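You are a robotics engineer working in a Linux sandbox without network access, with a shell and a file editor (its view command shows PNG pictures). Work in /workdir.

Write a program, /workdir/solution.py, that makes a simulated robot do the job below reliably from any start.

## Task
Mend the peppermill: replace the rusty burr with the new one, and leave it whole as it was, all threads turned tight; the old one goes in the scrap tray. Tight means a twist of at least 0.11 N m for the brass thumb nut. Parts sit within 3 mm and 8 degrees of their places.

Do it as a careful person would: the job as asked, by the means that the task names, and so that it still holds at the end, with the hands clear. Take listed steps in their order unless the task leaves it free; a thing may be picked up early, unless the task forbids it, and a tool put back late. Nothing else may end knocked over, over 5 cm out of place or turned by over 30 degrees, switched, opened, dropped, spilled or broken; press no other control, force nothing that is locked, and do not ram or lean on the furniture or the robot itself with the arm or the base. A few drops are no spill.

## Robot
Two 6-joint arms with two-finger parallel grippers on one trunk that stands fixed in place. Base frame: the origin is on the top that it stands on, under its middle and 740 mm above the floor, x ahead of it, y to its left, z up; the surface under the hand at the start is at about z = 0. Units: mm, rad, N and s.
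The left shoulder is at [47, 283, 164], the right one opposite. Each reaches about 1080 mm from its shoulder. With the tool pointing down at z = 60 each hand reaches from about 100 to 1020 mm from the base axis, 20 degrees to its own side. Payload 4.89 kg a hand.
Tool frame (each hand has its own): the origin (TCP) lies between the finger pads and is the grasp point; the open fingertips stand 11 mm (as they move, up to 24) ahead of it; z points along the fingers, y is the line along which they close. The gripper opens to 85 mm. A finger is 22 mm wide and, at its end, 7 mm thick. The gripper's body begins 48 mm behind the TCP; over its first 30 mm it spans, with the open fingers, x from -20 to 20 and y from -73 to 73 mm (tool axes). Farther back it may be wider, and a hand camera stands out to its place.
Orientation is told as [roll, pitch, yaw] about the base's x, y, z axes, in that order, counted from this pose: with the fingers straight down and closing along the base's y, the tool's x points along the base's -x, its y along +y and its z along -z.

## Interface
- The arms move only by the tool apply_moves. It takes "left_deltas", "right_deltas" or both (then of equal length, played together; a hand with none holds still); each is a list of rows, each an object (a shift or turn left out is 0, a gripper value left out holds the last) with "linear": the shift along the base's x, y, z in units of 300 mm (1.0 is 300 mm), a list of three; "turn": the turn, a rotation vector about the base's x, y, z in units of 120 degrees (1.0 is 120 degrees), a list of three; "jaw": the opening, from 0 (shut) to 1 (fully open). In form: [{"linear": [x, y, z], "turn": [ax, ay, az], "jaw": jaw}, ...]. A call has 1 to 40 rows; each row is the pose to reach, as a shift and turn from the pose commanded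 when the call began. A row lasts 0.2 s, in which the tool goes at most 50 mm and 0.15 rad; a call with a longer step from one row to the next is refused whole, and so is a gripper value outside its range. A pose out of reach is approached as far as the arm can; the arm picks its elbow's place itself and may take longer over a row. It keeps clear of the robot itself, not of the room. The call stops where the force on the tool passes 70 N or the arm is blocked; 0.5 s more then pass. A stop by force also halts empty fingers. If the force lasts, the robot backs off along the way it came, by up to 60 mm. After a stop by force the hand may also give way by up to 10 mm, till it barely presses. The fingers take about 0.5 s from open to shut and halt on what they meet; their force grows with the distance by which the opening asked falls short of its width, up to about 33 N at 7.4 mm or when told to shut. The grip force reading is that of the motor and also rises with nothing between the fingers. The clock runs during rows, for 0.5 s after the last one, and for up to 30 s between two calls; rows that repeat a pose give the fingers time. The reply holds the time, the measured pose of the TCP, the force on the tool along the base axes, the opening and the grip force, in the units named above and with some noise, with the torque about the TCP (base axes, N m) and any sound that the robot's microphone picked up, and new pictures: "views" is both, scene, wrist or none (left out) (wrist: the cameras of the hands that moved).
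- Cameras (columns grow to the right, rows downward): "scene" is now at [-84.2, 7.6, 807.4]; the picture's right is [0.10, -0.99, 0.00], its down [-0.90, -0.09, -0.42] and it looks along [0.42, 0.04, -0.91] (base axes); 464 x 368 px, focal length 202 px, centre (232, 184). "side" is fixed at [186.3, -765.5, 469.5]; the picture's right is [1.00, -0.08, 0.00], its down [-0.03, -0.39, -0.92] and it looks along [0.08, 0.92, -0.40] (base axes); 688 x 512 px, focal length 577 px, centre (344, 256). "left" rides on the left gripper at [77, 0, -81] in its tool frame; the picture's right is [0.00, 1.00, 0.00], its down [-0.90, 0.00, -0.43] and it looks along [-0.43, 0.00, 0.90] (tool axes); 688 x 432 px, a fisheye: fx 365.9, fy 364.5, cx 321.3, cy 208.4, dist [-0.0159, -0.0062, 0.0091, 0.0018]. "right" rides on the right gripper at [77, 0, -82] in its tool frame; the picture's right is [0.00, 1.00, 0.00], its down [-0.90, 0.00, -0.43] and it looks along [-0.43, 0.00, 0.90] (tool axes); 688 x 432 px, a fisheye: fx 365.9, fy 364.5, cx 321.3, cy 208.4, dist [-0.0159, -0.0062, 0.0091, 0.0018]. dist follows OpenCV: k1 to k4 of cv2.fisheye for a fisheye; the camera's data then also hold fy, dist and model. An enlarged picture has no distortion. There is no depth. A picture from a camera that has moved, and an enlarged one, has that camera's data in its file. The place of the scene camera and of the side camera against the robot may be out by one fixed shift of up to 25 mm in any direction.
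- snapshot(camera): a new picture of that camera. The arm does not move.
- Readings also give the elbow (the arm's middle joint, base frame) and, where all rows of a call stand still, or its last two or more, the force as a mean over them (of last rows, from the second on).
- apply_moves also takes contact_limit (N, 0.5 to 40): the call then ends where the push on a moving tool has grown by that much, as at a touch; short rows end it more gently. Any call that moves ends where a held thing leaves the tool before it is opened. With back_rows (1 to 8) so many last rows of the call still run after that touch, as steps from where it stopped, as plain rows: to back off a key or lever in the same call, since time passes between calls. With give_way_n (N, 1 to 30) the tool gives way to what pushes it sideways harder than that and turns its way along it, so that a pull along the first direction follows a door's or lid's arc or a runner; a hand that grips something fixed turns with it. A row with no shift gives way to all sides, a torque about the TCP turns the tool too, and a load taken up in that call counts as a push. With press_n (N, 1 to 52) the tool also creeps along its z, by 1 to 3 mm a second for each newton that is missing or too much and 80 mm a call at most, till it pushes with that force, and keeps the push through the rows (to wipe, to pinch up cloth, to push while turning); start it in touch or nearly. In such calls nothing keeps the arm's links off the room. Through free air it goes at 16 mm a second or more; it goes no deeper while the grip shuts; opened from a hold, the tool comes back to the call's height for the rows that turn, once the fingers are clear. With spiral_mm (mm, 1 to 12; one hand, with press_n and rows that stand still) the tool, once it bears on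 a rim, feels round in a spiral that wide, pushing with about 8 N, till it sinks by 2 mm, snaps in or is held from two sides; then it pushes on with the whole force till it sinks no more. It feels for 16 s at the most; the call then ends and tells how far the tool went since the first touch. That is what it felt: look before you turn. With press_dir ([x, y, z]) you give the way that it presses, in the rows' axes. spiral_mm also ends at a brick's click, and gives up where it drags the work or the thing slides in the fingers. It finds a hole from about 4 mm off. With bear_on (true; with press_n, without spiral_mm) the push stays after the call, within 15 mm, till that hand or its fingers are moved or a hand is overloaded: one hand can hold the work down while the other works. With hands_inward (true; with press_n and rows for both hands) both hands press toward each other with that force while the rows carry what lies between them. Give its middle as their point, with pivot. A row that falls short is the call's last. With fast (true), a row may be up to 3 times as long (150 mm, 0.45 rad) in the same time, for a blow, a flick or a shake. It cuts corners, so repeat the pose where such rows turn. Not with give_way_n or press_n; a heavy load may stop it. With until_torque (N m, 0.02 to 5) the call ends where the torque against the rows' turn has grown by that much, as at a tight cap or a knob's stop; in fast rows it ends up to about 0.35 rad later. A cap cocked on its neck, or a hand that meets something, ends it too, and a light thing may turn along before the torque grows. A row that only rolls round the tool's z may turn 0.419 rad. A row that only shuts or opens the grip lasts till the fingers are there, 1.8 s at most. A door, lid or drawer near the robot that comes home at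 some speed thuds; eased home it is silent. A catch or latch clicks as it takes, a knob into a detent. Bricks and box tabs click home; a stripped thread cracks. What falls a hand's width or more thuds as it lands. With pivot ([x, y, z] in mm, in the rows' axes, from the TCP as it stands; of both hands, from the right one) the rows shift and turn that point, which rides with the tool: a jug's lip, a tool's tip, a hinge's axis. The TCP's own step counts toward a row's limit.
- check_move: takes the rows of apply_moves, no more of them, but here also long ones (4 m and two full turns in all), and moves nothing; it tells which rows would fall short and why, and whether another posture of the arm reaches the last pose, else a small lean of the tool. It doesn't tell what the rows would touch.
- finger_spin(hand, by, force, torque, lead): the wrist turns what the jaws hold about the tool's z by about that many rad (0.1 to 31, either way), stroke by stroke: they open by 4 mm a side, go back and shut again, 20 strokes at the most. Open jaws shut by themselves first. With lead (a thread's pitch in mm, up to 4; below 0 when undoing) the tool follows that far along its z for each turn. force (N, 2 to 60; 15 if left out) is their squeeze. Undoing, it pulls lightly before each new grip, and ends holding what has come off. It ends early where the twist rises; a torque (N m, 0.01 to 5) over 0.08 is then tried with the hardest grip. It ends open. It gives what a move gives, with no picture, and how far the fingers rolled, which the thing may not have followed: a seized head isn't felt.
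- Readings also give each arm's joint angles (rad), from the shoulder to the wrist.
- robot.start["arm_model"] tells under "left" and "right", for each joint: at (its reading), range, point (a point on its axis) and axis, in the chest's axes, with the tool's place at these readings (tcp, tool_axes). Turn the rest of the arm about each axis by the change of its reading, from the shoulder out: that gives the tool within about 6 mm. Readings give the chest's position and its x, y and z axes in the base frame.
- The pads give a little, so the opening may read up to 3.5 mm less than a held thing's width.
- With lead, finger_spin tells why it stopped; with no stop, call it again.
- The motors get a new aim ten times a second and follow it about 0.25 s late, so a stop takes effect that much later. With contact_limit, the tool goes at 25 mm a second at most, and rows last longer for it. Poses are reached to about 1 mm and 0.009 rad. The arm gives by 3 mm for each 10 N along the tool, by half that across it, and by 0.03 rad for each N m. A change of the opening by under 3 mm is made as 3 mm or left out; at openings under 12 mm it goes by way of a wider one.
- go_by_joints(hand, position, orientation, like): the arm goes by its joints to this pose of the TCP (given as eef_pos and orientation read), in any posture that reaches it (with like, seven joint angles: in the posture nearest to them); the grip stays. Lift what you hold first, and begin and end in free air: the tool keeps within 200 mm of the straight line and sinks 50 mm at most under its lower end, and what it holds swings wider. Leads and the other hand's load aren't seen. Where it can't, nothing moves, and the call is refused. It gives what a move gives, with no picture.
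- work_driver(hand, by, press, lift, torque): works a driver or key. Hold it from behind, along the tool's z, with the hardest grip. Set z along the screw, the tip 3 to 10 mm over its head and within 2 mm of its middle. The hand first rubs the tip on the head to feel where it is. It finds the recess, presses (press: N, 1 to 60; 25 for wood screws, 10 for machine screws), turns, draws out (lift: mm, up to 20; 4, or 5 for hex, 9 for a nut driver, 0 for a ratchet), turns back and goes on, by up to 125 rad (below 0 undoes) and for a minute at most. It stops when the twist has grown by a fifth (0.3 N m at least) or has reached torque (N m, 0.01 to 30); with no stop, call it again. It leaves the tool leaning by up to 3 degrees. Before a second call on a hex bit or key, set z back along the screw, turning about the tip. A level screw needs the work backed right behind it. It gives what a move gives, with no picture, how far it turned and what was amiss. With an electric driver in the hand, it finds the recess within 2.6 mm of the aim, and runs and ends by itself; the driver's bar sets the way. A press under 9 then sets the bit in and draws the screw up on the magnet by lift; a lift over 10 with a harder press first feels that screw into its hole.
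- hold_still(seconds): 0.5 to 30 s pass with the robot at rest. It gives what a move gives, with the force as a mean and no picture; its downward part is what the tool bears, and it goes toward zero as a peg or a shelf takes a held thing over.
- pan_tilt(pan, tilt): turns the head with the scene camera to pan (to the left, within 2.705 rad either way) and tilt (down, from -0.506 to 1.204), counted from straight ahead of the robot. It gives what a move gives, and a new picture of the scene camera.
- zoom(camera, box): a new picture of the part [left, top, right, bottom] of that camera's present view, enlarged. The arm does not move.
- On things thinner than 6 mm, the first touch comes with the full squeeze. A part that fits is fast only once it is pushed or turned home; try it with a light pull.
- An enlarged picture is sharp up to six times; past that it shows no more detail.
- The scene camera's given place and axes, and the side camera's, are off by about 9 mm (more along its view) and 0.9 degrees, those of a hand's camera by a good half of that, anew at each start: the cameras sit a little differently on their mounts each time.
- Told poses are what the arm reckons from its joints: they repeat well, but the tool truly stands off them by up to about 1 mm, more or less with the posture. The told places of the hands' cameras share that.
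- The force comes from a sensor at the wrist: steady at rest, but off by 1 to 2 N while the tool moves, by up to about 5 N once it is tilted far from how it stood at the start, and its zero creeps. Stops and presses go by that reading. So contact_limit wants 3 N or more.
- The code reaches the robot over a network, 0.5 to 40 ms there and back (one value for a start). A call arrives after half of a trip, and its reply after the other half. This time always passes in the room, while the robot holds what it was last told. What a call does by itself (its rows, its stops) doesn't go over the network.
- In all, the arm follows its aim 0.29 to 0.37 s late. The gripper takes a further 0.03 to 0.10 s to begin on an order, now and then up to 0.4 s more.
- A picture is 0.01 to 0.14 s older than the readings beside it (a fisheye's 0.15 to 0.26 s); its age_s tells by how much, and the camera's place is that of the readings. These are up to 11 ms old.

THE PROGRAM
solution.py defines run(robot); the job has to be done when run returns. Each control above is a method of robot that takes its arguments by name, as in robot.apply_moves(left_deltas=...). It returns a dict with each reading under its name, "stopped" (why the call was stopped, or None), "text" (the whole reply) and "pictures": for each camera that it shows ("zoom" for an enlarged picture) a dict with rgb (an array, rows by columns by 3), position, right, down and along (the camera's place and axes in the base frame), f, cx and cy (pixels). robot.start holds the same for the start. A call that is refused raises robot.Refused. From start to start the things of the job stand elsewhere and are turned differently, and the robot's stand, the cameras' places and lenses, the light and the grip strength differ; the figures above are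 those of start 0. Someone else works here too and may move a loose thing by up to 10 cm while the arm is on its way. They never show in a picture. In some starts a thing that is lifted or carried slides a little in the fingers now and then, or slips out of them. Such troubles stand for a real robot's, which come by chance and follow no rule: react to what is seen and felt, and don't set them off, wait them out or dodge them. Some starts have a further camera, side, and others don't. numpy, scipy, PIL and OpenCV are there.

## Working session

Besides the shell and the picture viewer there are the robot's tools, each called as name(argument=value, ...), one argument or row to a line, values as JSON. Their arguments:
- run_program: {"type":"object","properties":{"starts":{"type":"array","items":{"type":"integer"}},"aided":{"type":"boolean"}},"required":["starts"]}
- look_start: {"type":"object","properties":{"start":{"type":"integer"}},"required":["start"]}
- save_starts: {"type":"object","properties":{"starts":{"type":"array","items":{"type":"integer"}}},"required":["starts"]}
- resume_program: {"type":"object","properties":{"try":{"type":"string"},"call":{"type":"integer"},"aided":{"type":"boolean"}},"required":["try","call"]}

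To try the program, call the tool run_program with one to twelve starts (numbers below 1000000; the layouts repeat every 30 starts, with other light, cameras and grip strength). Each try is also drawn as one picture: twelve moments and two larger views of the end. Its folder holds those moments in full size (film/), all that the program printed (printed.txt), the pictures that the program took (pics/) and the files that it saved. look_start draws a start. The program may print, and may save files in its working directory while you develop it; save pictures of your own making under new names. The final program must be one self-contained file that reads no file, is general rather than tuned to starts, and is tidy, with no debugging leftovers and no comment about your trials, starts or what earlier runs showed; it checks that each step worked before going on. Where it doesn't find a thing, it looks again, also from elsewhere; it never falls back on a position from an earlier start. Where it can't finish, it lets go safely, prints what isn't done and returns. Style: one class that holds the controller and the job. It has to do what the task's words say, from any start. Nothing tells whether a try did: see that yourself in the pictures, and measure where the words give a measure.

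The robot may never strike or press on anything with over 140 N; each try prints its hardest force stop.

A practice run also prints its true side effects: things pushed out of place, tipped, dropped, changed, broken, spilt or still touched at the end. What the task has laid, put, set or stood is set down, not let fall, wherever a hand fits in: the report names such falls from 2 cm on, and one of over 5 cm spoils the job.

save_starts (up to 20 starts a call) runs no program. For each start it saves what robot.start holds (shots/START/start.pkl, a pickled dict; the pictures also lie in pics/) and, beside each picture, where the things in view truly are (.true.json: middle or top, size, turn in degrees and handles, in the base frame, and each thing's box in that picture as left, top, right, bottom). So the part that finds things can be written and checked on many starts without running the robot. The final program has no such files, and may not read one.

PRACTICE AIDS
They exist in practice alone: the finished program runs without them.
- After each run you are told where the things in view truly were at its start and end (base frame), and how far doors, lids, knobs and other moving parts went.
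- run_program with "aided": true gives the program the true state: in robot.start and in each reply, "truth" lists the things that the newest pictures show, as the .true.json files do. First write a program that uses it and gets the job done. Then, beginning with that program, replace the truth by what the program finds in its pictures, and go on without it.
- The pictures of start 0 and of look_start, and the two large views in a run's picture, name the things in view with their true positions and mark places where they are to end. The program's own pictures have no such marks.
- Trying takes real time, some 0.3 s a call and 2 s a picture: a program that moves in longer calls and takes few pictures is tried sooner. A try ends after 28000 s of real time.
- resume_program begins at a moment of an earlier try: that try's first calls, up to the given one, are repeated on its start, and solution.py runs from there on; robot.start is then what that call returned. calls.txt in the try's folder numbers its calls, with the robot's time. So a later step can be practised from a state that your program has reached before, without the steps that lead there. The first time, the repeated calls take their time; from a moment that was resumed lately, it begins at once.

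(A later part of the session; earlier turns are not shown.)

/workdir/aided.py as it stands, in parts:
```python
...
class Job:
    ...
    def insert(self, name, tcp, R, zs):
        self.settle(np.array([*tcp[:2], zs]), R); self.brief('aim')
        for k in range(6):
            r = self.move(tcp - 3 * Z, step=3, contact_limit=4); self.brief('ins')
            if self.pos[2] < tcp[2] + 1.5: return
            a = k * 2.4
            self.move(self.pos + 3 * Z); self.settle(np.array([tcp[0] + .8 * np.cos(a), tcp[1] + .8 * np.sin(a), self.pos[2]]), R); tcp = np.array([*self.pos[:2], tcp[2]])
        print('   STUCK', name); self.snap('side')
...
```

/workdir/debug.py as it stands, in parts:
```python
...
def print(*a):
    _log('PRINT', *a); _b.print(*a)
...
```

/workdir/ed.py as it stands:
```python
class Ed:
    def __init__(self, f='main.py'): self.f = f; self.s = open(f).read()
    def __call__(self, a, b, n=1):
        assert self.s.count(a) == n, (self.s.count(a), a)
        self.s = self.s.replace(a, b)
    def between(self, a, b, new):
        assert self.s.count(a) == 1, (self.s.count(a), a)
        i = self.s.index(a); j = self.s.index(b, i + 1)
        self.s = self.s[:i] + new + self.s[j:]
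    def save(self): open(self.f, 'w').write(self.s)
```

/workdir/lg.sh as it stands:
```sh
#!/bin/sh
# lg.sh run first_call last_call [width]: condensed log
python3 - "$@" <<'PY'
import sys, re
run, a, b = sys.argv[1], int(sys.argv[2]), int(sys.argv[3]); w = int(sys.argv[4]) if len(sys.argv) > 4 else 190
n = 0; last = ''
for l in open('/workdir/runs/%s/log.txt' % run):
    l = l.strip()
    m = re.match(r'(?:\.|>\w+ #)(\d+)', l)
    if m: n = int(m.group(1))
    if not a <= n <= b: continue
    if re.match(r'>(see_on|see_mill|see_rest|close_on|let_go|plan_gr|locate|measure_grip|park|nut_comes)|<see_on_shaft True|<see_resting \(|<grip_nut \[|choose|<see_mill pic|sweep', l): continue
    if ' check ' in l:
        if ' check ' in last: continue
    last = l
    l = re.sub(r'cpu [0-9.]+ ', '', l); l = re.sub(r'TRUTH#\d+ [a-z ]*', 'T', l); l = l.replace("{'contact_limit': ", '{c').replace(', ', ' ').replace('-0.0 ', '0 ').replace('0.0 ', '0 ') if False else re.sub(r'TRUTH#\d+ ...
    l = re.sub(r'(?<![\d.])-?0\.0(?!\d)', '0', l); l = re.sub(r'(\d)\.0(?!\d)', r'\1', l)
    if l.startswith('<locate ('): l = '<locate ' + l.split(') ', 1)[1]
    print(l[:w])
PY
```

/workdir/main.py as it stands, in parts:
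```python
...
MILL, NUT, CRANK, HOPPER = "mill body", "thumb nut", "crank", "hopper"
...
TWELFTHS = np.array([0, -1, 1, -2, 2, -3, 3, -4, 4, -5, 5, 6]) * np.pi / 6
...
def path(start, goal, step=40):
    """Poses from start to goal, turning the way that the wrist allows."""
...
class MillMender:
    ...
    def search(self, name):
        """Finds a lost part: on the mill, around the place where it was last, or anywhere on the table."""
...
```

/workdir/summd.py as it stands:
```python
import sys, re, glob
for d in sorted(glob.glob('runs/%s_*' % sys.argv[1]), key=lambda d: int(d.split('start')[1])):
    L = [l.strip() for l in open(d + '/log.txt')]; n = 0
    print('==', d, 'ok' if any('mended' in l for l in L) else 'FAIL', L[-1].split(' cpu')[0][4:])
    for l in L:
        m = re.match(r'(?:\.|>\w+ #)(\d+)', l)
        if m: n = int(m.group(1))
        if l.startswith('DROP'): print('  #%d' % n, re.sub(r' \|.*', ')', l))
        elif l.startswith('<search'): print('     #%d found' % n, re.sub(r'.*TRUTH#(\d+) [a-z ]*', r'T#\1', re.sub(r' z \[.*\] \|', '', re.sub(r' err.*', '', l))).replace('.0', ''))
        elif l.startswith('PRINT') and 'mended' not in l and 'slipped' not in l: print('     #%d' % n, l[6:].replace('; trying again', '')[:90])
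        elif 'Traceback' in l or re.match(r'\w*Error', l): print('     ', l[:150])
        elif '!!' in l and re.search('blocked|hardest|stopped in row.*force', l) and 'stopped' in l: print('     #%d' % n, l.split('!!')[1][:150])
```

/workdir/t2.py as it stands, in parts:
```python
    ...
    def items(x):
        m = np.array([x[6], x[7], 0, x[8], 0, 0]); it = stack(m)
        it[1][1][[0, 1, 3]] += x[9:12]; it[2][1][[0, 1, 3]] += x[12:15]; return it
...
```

View /workdir/runs/033_start47/pics/245_zoom.png

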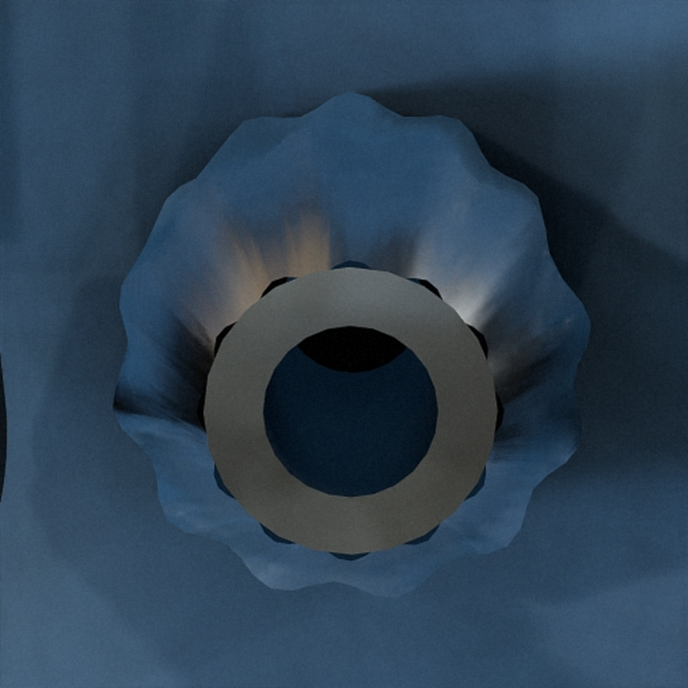

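```bash
cd /workdir && ./lg.sh 033_start47 210 236 200 | grep -v "is_part\|^match" | head -24; ./lg.sh 033_start42 280 301 170 | grep -v "is_part\|^match" | head -20
```

```text
.211 t302  [208.6 -373 36.8] [0.002 0.353 0.524] F [1.3 -0.2 0.6] Mz 0.03 gap 32
>fit #212 new burr
<measure_grip True grip (4.6 -0.2 -31.3 | 61.5 -9.5 -17.1) T[310 -52] yaw -79 tilt 0 z [188 215] | est (310.1 -52.3 188.8 | 96.7 0.4 0.7) err [0.1 -0.3]
.220 t313 {c6} [281.4 -72.8 178.3] [0.002 0.342 0.641] F [0.9 -0.2 -0.1] Mz 0.04 gap 32
<measure_grip True grip (4.4 -0.4 -31.4 | 61.5 -9.5 -17.1) T[276 -77] yaw -79 tilt 0 z [146 174] | est (276.5 -76.9 147.5 | 96.8 0 0.1) err [0.5 0.1]
.224 t320 {c3.5} [281.2 -73.3 115.2] [0.002 0.342 0.641] F [1.3 -0.1 -0.9] Mz 0 gap 31.6
.225 t326 {'press_n': 6 'spiral_mm': 3 'press_dir': [0 0 -1]} [280.6 -73 96.9] [0 0.344 0.632] F [2.1 -0.6 1.2] Mz 0.03 gap 31.6 !! stopped in row 5 (right hand): it sank and bears again or is held fr
<measure_grip True grip (4.5 -0.2 -31.4 | 61.4 -9.4 -17) T[275 -77] yaw -76 tilt 0 z [65 92] | est (275.5 -76.9 65.8 | 96.2 0.3 0.2) err [0.5 0.1]
<measure_grip True grip (4.9 -0.1 -31.5 | 61.5 -9.8 -17.6) T[275 -77] yaw -76 tilt 0 z [65 92] | est (275.8 -76.6 65.6 | 96.2 -0.1 -0.3) err [0.8 0.4]
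.231 t330  [280.6 -73.1 97.4] [0 0.344 0.632] F [1.6 -0.4 0.7] Mz 0.01 gap 48.8
<locate T[276 -77] yaw -75 tilt 0 z [65 92] | est (276.2 -77 63.5 | 96.9 0.8 -0.2) err [0.2 0]
>bring #234 hopper fit is_fitted
>pick #234 hopper
<plan_grasp (0 0 41.8 | 0 0 0) cpu 0
.236 t335  [280.5 -73.1 200.5] [0 0.344 0.632] F [0.8 -0.8 0.3] Mz 0 gap 84.8
<locate T[300 -90] yaw -166 tilt 0 z [0 19] | est (300.4 -89.8 0.2 | 46.1 0 0) err [0.4 0.2]
.284 t421  [299.9 -90.6 27.6] [0 -0.002 0.806] F [-0.3 0.1 0] Mz 0.01 gap 24.8
.285 t422  [300.2 -90.5 67.6] [0 -0.003 0.806] F [-0.4 -0.9 -0.6] Mz 0.01 gap 0 !! stopped in row 4 (right hand): the held thing left the tool; the commanded pose is now 
<pick RAISED InterruptedError('the thumb nut slipped out of the fingers')
PRINT the thumb nut slipped out of the fingers; trying again
>search #285 thumb nut
.286 t424  [300.2 -90.5 67.5] [0 -0.003 0.806] F [-0.1 -0.9 -0.6] Mz 0 gap 85.2
>scan #286 thumb nut [300.87 -89.8] 0.550
.294 t435 {c6} [308.3 -99.9 119.7] [-0.002 -0.002 0.593] F [-0.3 -0.4 0.4] Mz 0.03 gap 85.2
<scan True cpu 2.7
<search None T[309 -100] yaw 173 tilt 0 z [0 19] | est (309.3 -99.7 0 | 46.1 0 0) err [0.3 0.3]
>pick #296 thumb nut
<plan_grasp (0 0 27 | 0 0 0) cpu 0
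.298 t438  [308.3 -99.9 119.8] [-0.002 -0.003 0.593] F [-0.1 -0.4 0.4] Mz 0.02 gap 41.7
.300 t447 {c6} [309.5 -99.3 56.7] [0 0 0.805] F [-0.3 0 0.5] Mz 0.01 gap 41.7
<locate RAISED InterruptedError('the thumb nut is not where it was')
<pick RAISED InterruptedError('the thumb nut is not where it was')
PRINT the thumb nut is not where it was; trying again
```

```bash
cd /workdir && cat > /tmp/e.py <<'EOF'
import sys; sys.path.insert(0, '/workdir')
from ed import Ed
rep = Ed()
rep('''            turns = [0, np.pi, 1.57, -1.57, 0.8, -0.8, 2.4, -2.4] if name == HOPPER else TWELFTHS
''', '''            turns = [0, np.pi, 1.57, -1.57, 0.8, -0.8, 2.4, -2.4] if name == HOPPER else BETWEEN_FLUTES
''')
rep('''TWELFTHS = np.array([0, -1, 1, -2, 2, -3, 3, -4, 4, -5, 5, 6]) * np.pi / 6
''', '''TWELFTHS = np.array([0, -1, 1, -2, 2, -3, 3, -4, 4, -5, 5, 6]) * np.pi / 6
BETWEEN_FLUTES = TWELFTHS - np.pi / 12  # a burr has twelve, and twists if it is gripped on a ridge
''')
rep.save()
EOF
python3 /tmp/e.py && sed -i 's/^SEED, MAXDROPS, PDROP, PTILT = .*/SEED, MAXDROPS, PDROP, PTILT = 2, 3, 0.6, 0.5/' x_drop.py && cat main.py debug.py x_drop.py > solution.py && python3 -c "import solution"; rm -rf runs/02[789]_*/pics runs/03[012]_*/pics
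```

```text
(no output)
```

run_program(
  starts=[36,39,47,48,52,53],
  aided=true,
)

```text
start 36: the program ran to its end; ended at 885 s after 560 calls; force stops 0; side effects: mill crank was dropped, not set down; mill hopper was dropped, not set down; picture: runs/034_start36/film.png
truly, at the start (base frame, mm): peppermill body middle [264.0, -86.0, 69.0], turned -91.0 degrees; new burr middle [199.0, -269.0, 19.0], turned -101.0 degrees; brass hopper middle [264.0, -86.0, 89.0], turned -91.0 degrees; mill crank middle [264.0, -116.0, 130.0], turned -91.0 degrees; brass thumb nut middle [264.0, -86.0, 137.0], turned -91.0 degrees; rusty burr middle [264.0, -86.0, 79.0], turned -91.0 degrees; mill scrap top [278.0, 380.0, 4.0], turned -53.0 degrees; peppermill leaflet middle [504.0, 171.0, 133.0], turned -91.0 degrees
truly, at the end (base frame, mm): peppermill body middle [264.0, -85.0, 69.0], turned -91.0 degrees; new burr middle [264.0, -86.0, 79.0], turned -91.0 degrees; brass hopper middle [264.0, -85.0, 89.0], turned -91.0 degrees; mill crank middle [264.0, -116.0, 130.0], turned -91.0 degrees; brass thumb nut middle [264.0, -85.0, 136.0], turned -105.0 degrees; rusty burr middle [279.0, 381.0, 18.0], turned -77.0 degrees; mill scrap top [278.0, 380.0, 4.0], turned -53.0 degrees; blue spares tray middle [199.0, -269.0, 6.0], turned -100.0 degrees; peppermill leaflet middle [504.0, 171.0, 133.0], turned -91.0 degrees
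the crank slipped out of the fingers; trying again
the hopper slipped out of the fingers; trying again
the hopper slipped out of the fingers; trying again
the hopper slipped out of the fingers; trying again
The mill is mended.

start 39: the program ran to its end; ended at 555 s after 326 calls; force stops 0; side effects: mill hopper on the floor; picture: runs/034_start39/film.png
truly, at the start (base frame, mm): peppermill body middle [241.0, 90.0, 69.0], turned -102.0 degrees; new burr middle [184.0, -276.0, 19.0], turned -76.0 degrees; brass hopper middle [241.0, 90.0, 89.0], turned -102.0 degrees; mill crank middle [235.0, 60.0, 130.0], turned -102.0 degrees; brass thumb nut middle [241.0, 90.0, 137.0], turned -102.0 degrees; rusty burr middle [241.0, 90.0, 79.0], turned -102.0 degrees; mill scrap top [247.0, 336.0, 4.0], turned -116.0 degrees; peppermill leaflet middle [470.0, 83.0, 133.0], turned -84.0 degrees; scrap tray middle [247.0, 336.0, 11.0], turned -116.0 degrees
truly, at the end (base frame, mm): peppermill body middle [241.0, 90.0, 69.0], turned -102.0 degrees; new burr middle [184.0, -276.0, 19.0], turned -76.0 degrees; brass hopper middle [-1161.0, -1628.0, -711.0], turned 55.0 degrees; mill crank middle [290.0, -82.0, 15.0], turned -102.0 degrees; brass thumb nut middle [185.0, -93.0, 10.0], turned -123.0 degrees; rusty burr middle [241.0, 90.0, 79.0], turned -102.0 degrees; mill scrap top [247.0, 336.0, 4.0], turned -116.0 degrees; scrap tray middle [247.0, 336.0, 11.0], turned -116.0 degrees; peppermill leaflet middle [470.0, 83.0, 133.0], turned -84.0 degrees
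the hopper slipped out of the fingers; trying again
Stopped: the hopper was not found. Not done: take off the hopper, scrap the rusty burr, fit the new burr, fit the hopper, fit the crank, fit the thumb nut, tighten the thumb nut.

start 47: the program ran to its end; ended at 952 s after 638 calls; force stops 0; side effects: mill nut on the floor; mill crank was dropped, not set down; mill nut was dropped, not set down; picture: runs/034_start47/film.png
truly, at the start (base frame, mm): peppermill body middle [277.0, -77.0, 69.0], turned -83.0 degrees; new burr middle [203.0, -376.0, 19.0], turned -90.0 degrees; brass hopper middle [277.0, -77.0, 89.0], turned -83.0 degrees; mill crank middle [280.0, -107.0, 130.0], turned -83.0 degrees; brass thumb nut middle [277.0, -77.0, 137.0], turned -83.0 degrees; rusty burr middle [277.0, -77.0, 79.0], turned -83.0 degrees; mill scrap top [210.0, 242.0, 4.0], turned -113.0 degrees; peppermill leaflet middle [465.0, 6.0, 133.0], turned -94.0 degrees
truly, at the end (base frame, mm): peppermill body middle [278.0, -77.0, 69.0], turned -83.0 degrees; new burr middle [278.0, -77.0, 79.0], turned -84.0 degrees; brass hopper middle [278.0, -77.0, 89.0], turned 97.0 degrees; mill crank middle [282.0, -108.0, 128.0], turned -83.0 degrees; brass thumb nut middle [-624.0, -257.0, -630.0], turned -177.0 degrees; rusty burr middle [211.0, 242.0, 18.0], turned -77.0 degrees; mill scrap top [210.0, 242.0, 4.0], turned -113.0 degrees; peppermill leaflet middle [465.0, 6.0, 133.0], turned -94.0 degrees; blue spares tray middle [203.0, -376.0, 6.0], turned -90.0 degrees; scrap tray middle [210.0, 242.0, 11.0], turned -113.0 degrees
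the thumb nut slipped out of the fingers; trying again
the hopper slipped out of the fingers; trying again
the crank slipped out of the fingers; trying again
the thumb nut slipped out of the fingers; trying again
the thumb nut slipped out of the fingers; trying again
solution.py:627: RuntimeWarning: invalid value encountered in divide
  slopes.T @ (trust * errors) - values / spread)
lf.adjust([picture], scene, np.array(spread, float), start) for start in starts]
            ~~~~~~~~~~~^^^^^^^^^^^^^^^^^^^^^^^^^^^^^^^^^^^^^^^^^^^^^^^^^^
  File "solution.py", line 1346, in g
    r = f(self, *a, **k)
  File "solution.py", line 615, in adjust
    offsets, weight = self.nearest_edges(picture, pixels, normals, max(reach * scale, 2.5))
                      ~~~~~~~~~~~~~~~~~~^^^^^^^^^^^^^^^^^^^^^^^^^^^^^^^^^^^^^^^^^^^^^^^^^^^
  File "solution.py", line 588, in nearest_edges
    steps = np.arange(-np.ceil(reach) - 1.5, np.ceil(reach) + 2)
ValueError: arange: cannot compute length

start 48: the program ran to its end; ended at 224 s after 290 calls; force stops 0; side effects: mill nut is still touched; picture: runs/034_start48/film.png
truly, at the start (base frame, mm): peppermill body middle [393.0, -78.0, 69.0], turned -121.0 degrees; new burr middle [336.0, -405.0, 19.0], turned -74.0 degrees; brass hopper middle [393.0, -78.0, 89.0], turned -121.0 degrees; mill crank middle [378.0, -105.0, 130.0], turned -121.0 degrees; brass thumb nut middle [393.0, -78.0, 137.0], turned -121.0 degrees; rusty burr middle [393.0, -78.0, 79.0], turned -121.0 degrees; mill scrap top [258.0, 121.0, 4.0], turned -98.0 degrees; peppermill leaflet middle [577.0, -108.0, 133.0], turned -91.0 degrees; blue spares tray middle [336.0, -405.0, 6.0], turned -74.0 degrees; scrap tray middle [258.0,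 121.0, 11.0], turned -98.0 degrees
truly, at the end (base frame, mm): peppermill body middle [393.0, -78.0, 69.0], turned -120.0 degrees; new burr middle [336.0, -405.0, 19.0], turned -74.0 degrees; brass hopper middle [393.0, -78.0, 89.0], turned -120.0 degrees; mill crank middle [377.0, -105.0, 128.0], turned -120.0 degrees; brass thumb nut middle [341.0, -233.0, 50.0], turned -84.0 degrees; rusty burr middle [393.0, -78.0, 79.0], turned -120.0 degrees; mill scrap top [258.0, 121.0, 4.0], turned -98.0 degrees; blue spares tray middle [336.0, -405.0, 6.0], turned -74.0 degrees; peppermill leaflet middle [577.0, -108.0, 133.0], turned -91.0 degrees; scrap tray middle [258.0, 121.0, 11.0], turned -98.0 degrees
the thumb nut slipped out of the fingers; trying again
the thumb nut slipped out of the fingers; trying again
Stopped: the hand cannot get to a place for the thumb nut. Not done: take off the thumb nut, take off the crank, take off the hopper, scrap the rusty burr, fit the new burr, fit the hopper, fit the crank, fit the thumb nut, tighten the thumb nut.
The hand is not clear: the hand cannot get to a place for the thumb nut.

start 52: the program ran to its end; ended at 5061 s after 2596 calls; force stops 0; side effects: none; picture: runs/034_start52/film.png
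truly, at the start (base frame, mm): peppermill body middle [164.0, 48.0, 69.0], turned -35.0 degrees; new burr middle [223.0, -324.0, 19.0], turned -72.0 degrees; brass hopper middle [164.0, 48.0, 89.0], turned -35.0 degrees; mill crank middle [189.0, 30.0, 130.0], turned -35.0 degrees; brass thumb nut middle [164.0, 48.0, 137.0], turned -35.0 degrees; rusty burr middle [164.0, 48.0, 79.0], turned -35.0 degrees; mill scrap top [317.0, 292.0, 4.0], turned -63.0 degrees; peppermill leaflet middle [435.0, -79.0, 133.0], turned -90.0 degrees; scrap tray middle [317.0, 292.0, 11.0], turned -63.0 degrees
truly, at the end (base frame, mm): peppermill body middle [164.0, 48.0, 69.0], turned -35.0 degrees; new burr middle [223.0, -324.0, 19.0], turned -72.0 degrees; brass hopper middle [164.0, 48.0, 89.0], turned -35.0 degrees; mill crank middle [135.0, -135.0, 13.0], turned -44.0 degrees; brass thumb nut middle [261.0, -91.0, 10.0], turned 9.0 degrees; rusty burr middle [164.0, 48.0, 79.0], turned -35.0 degrees; mill scrap top [317.0, 292.0, 4.0], turned -63.0 degrees; peppermill leaflet middle [435.0, -79.0, 133.0], turned -90.0 degrees; scrap tray middle [317.0, 292.0, 11.0], turned -63.0 degrees
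the crank slipped out of the fingers; trying again
the crank is not where it was; trying again
the fingers missed the crank; trying again
the hand cannot get at the crank; trying again
the hand cannot get at the crank; trying again
the hand cannot get at the crank; trying again
the hand cannot get at the crank; trying again
the hand cannot get at the crank; trying again
the hand cannot get at the crank; trying again
the hand cannot get at the crank; trying again
the hand cannot get at the crank; trying again
the hand cannot get at the crank; trying again
the hand cannot get at the crank; trying again
the hand cannot get at the crank; trying again
the hand cannot get at the crank; trying again
the hand cannot get at the crank; trying again
Stopped: the crank could not be brought to its place. Not done: take off the crank, take off the hopper, scrap the rusty burr, fit the new burr, fit the hopper, fit the crank, fit the thumb nut, tighten the thumb nut.

start 53: the program ran to its end; ended at 1034 s after 609 calls; force stops 0; side effects: none; picture: runs/034_start53/film.png
truly, at the start (base frame, mm): peppermill body middle [301.0, -27.0, 69.0], turned -82.0 degrees; new burr middle [284.0, -292.0, 19.0], turned -73.0 degrees; brass hopper middle [301.0, -27.0, 89.0], turned -82.0 degrees; mill crank middle [305.0, -57.0, 130.0], turned -82.0 degrees; brass thumb nut middle [301.0, -27.0, 137.0], turned -82.0 degrees; rusty burr middle [301.0, -27.0, 79.0], turned -82.0 degrees; mill scrap top [332.0, 259.0, 4.0], turned -65.0 degrees; peppermill leaflet middle [489.0, -90.0, 133.0], turned -88.0 degrees; blue spares tray middle [284.0, -292.0, 6.0], turned -73.0 degrees; scrap tray middle [332.0, 259.0, 11.0], turned -65.0 degrees
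truly, at the end (base frame, mm): peppermill body middle [301.0, -27.0, 69.0], turned -82.0 degrees; new burr middle [301.0, -27.0, 79.0], turned -82.0 degrees; brass hopper middle [518.0, 68.0, 27.0], turned 46.0 degrees; mill crank middle [170.0, -359.0, 11.0], turned 37.0 degrees; brass thumb nut middle [230.0, 121.0, 10.0], turned -64.0 degrees; rusty burr middle [333.0, 258.0, 18.0], turned -77.0 degrees; mill scrap top [332.0, 259.0, 4.0], turned -65.0 degrees; blue spares tray middle [284.0, -292.0, 6.0], turned -73.0 degrees; peppermill leaflet middle [489.0, -92.0, 133.0], turned -88.0 degrees
the crank slipped out of the fingers; trying again
the hopper slipped out of the fingers; trying again
the hopper slipped out of the fingers; trying again
Stopped: the hopper was not found. Not done: fit the hopper, fit the crank, fit the thumb nut, tighten the thumb nut.
```

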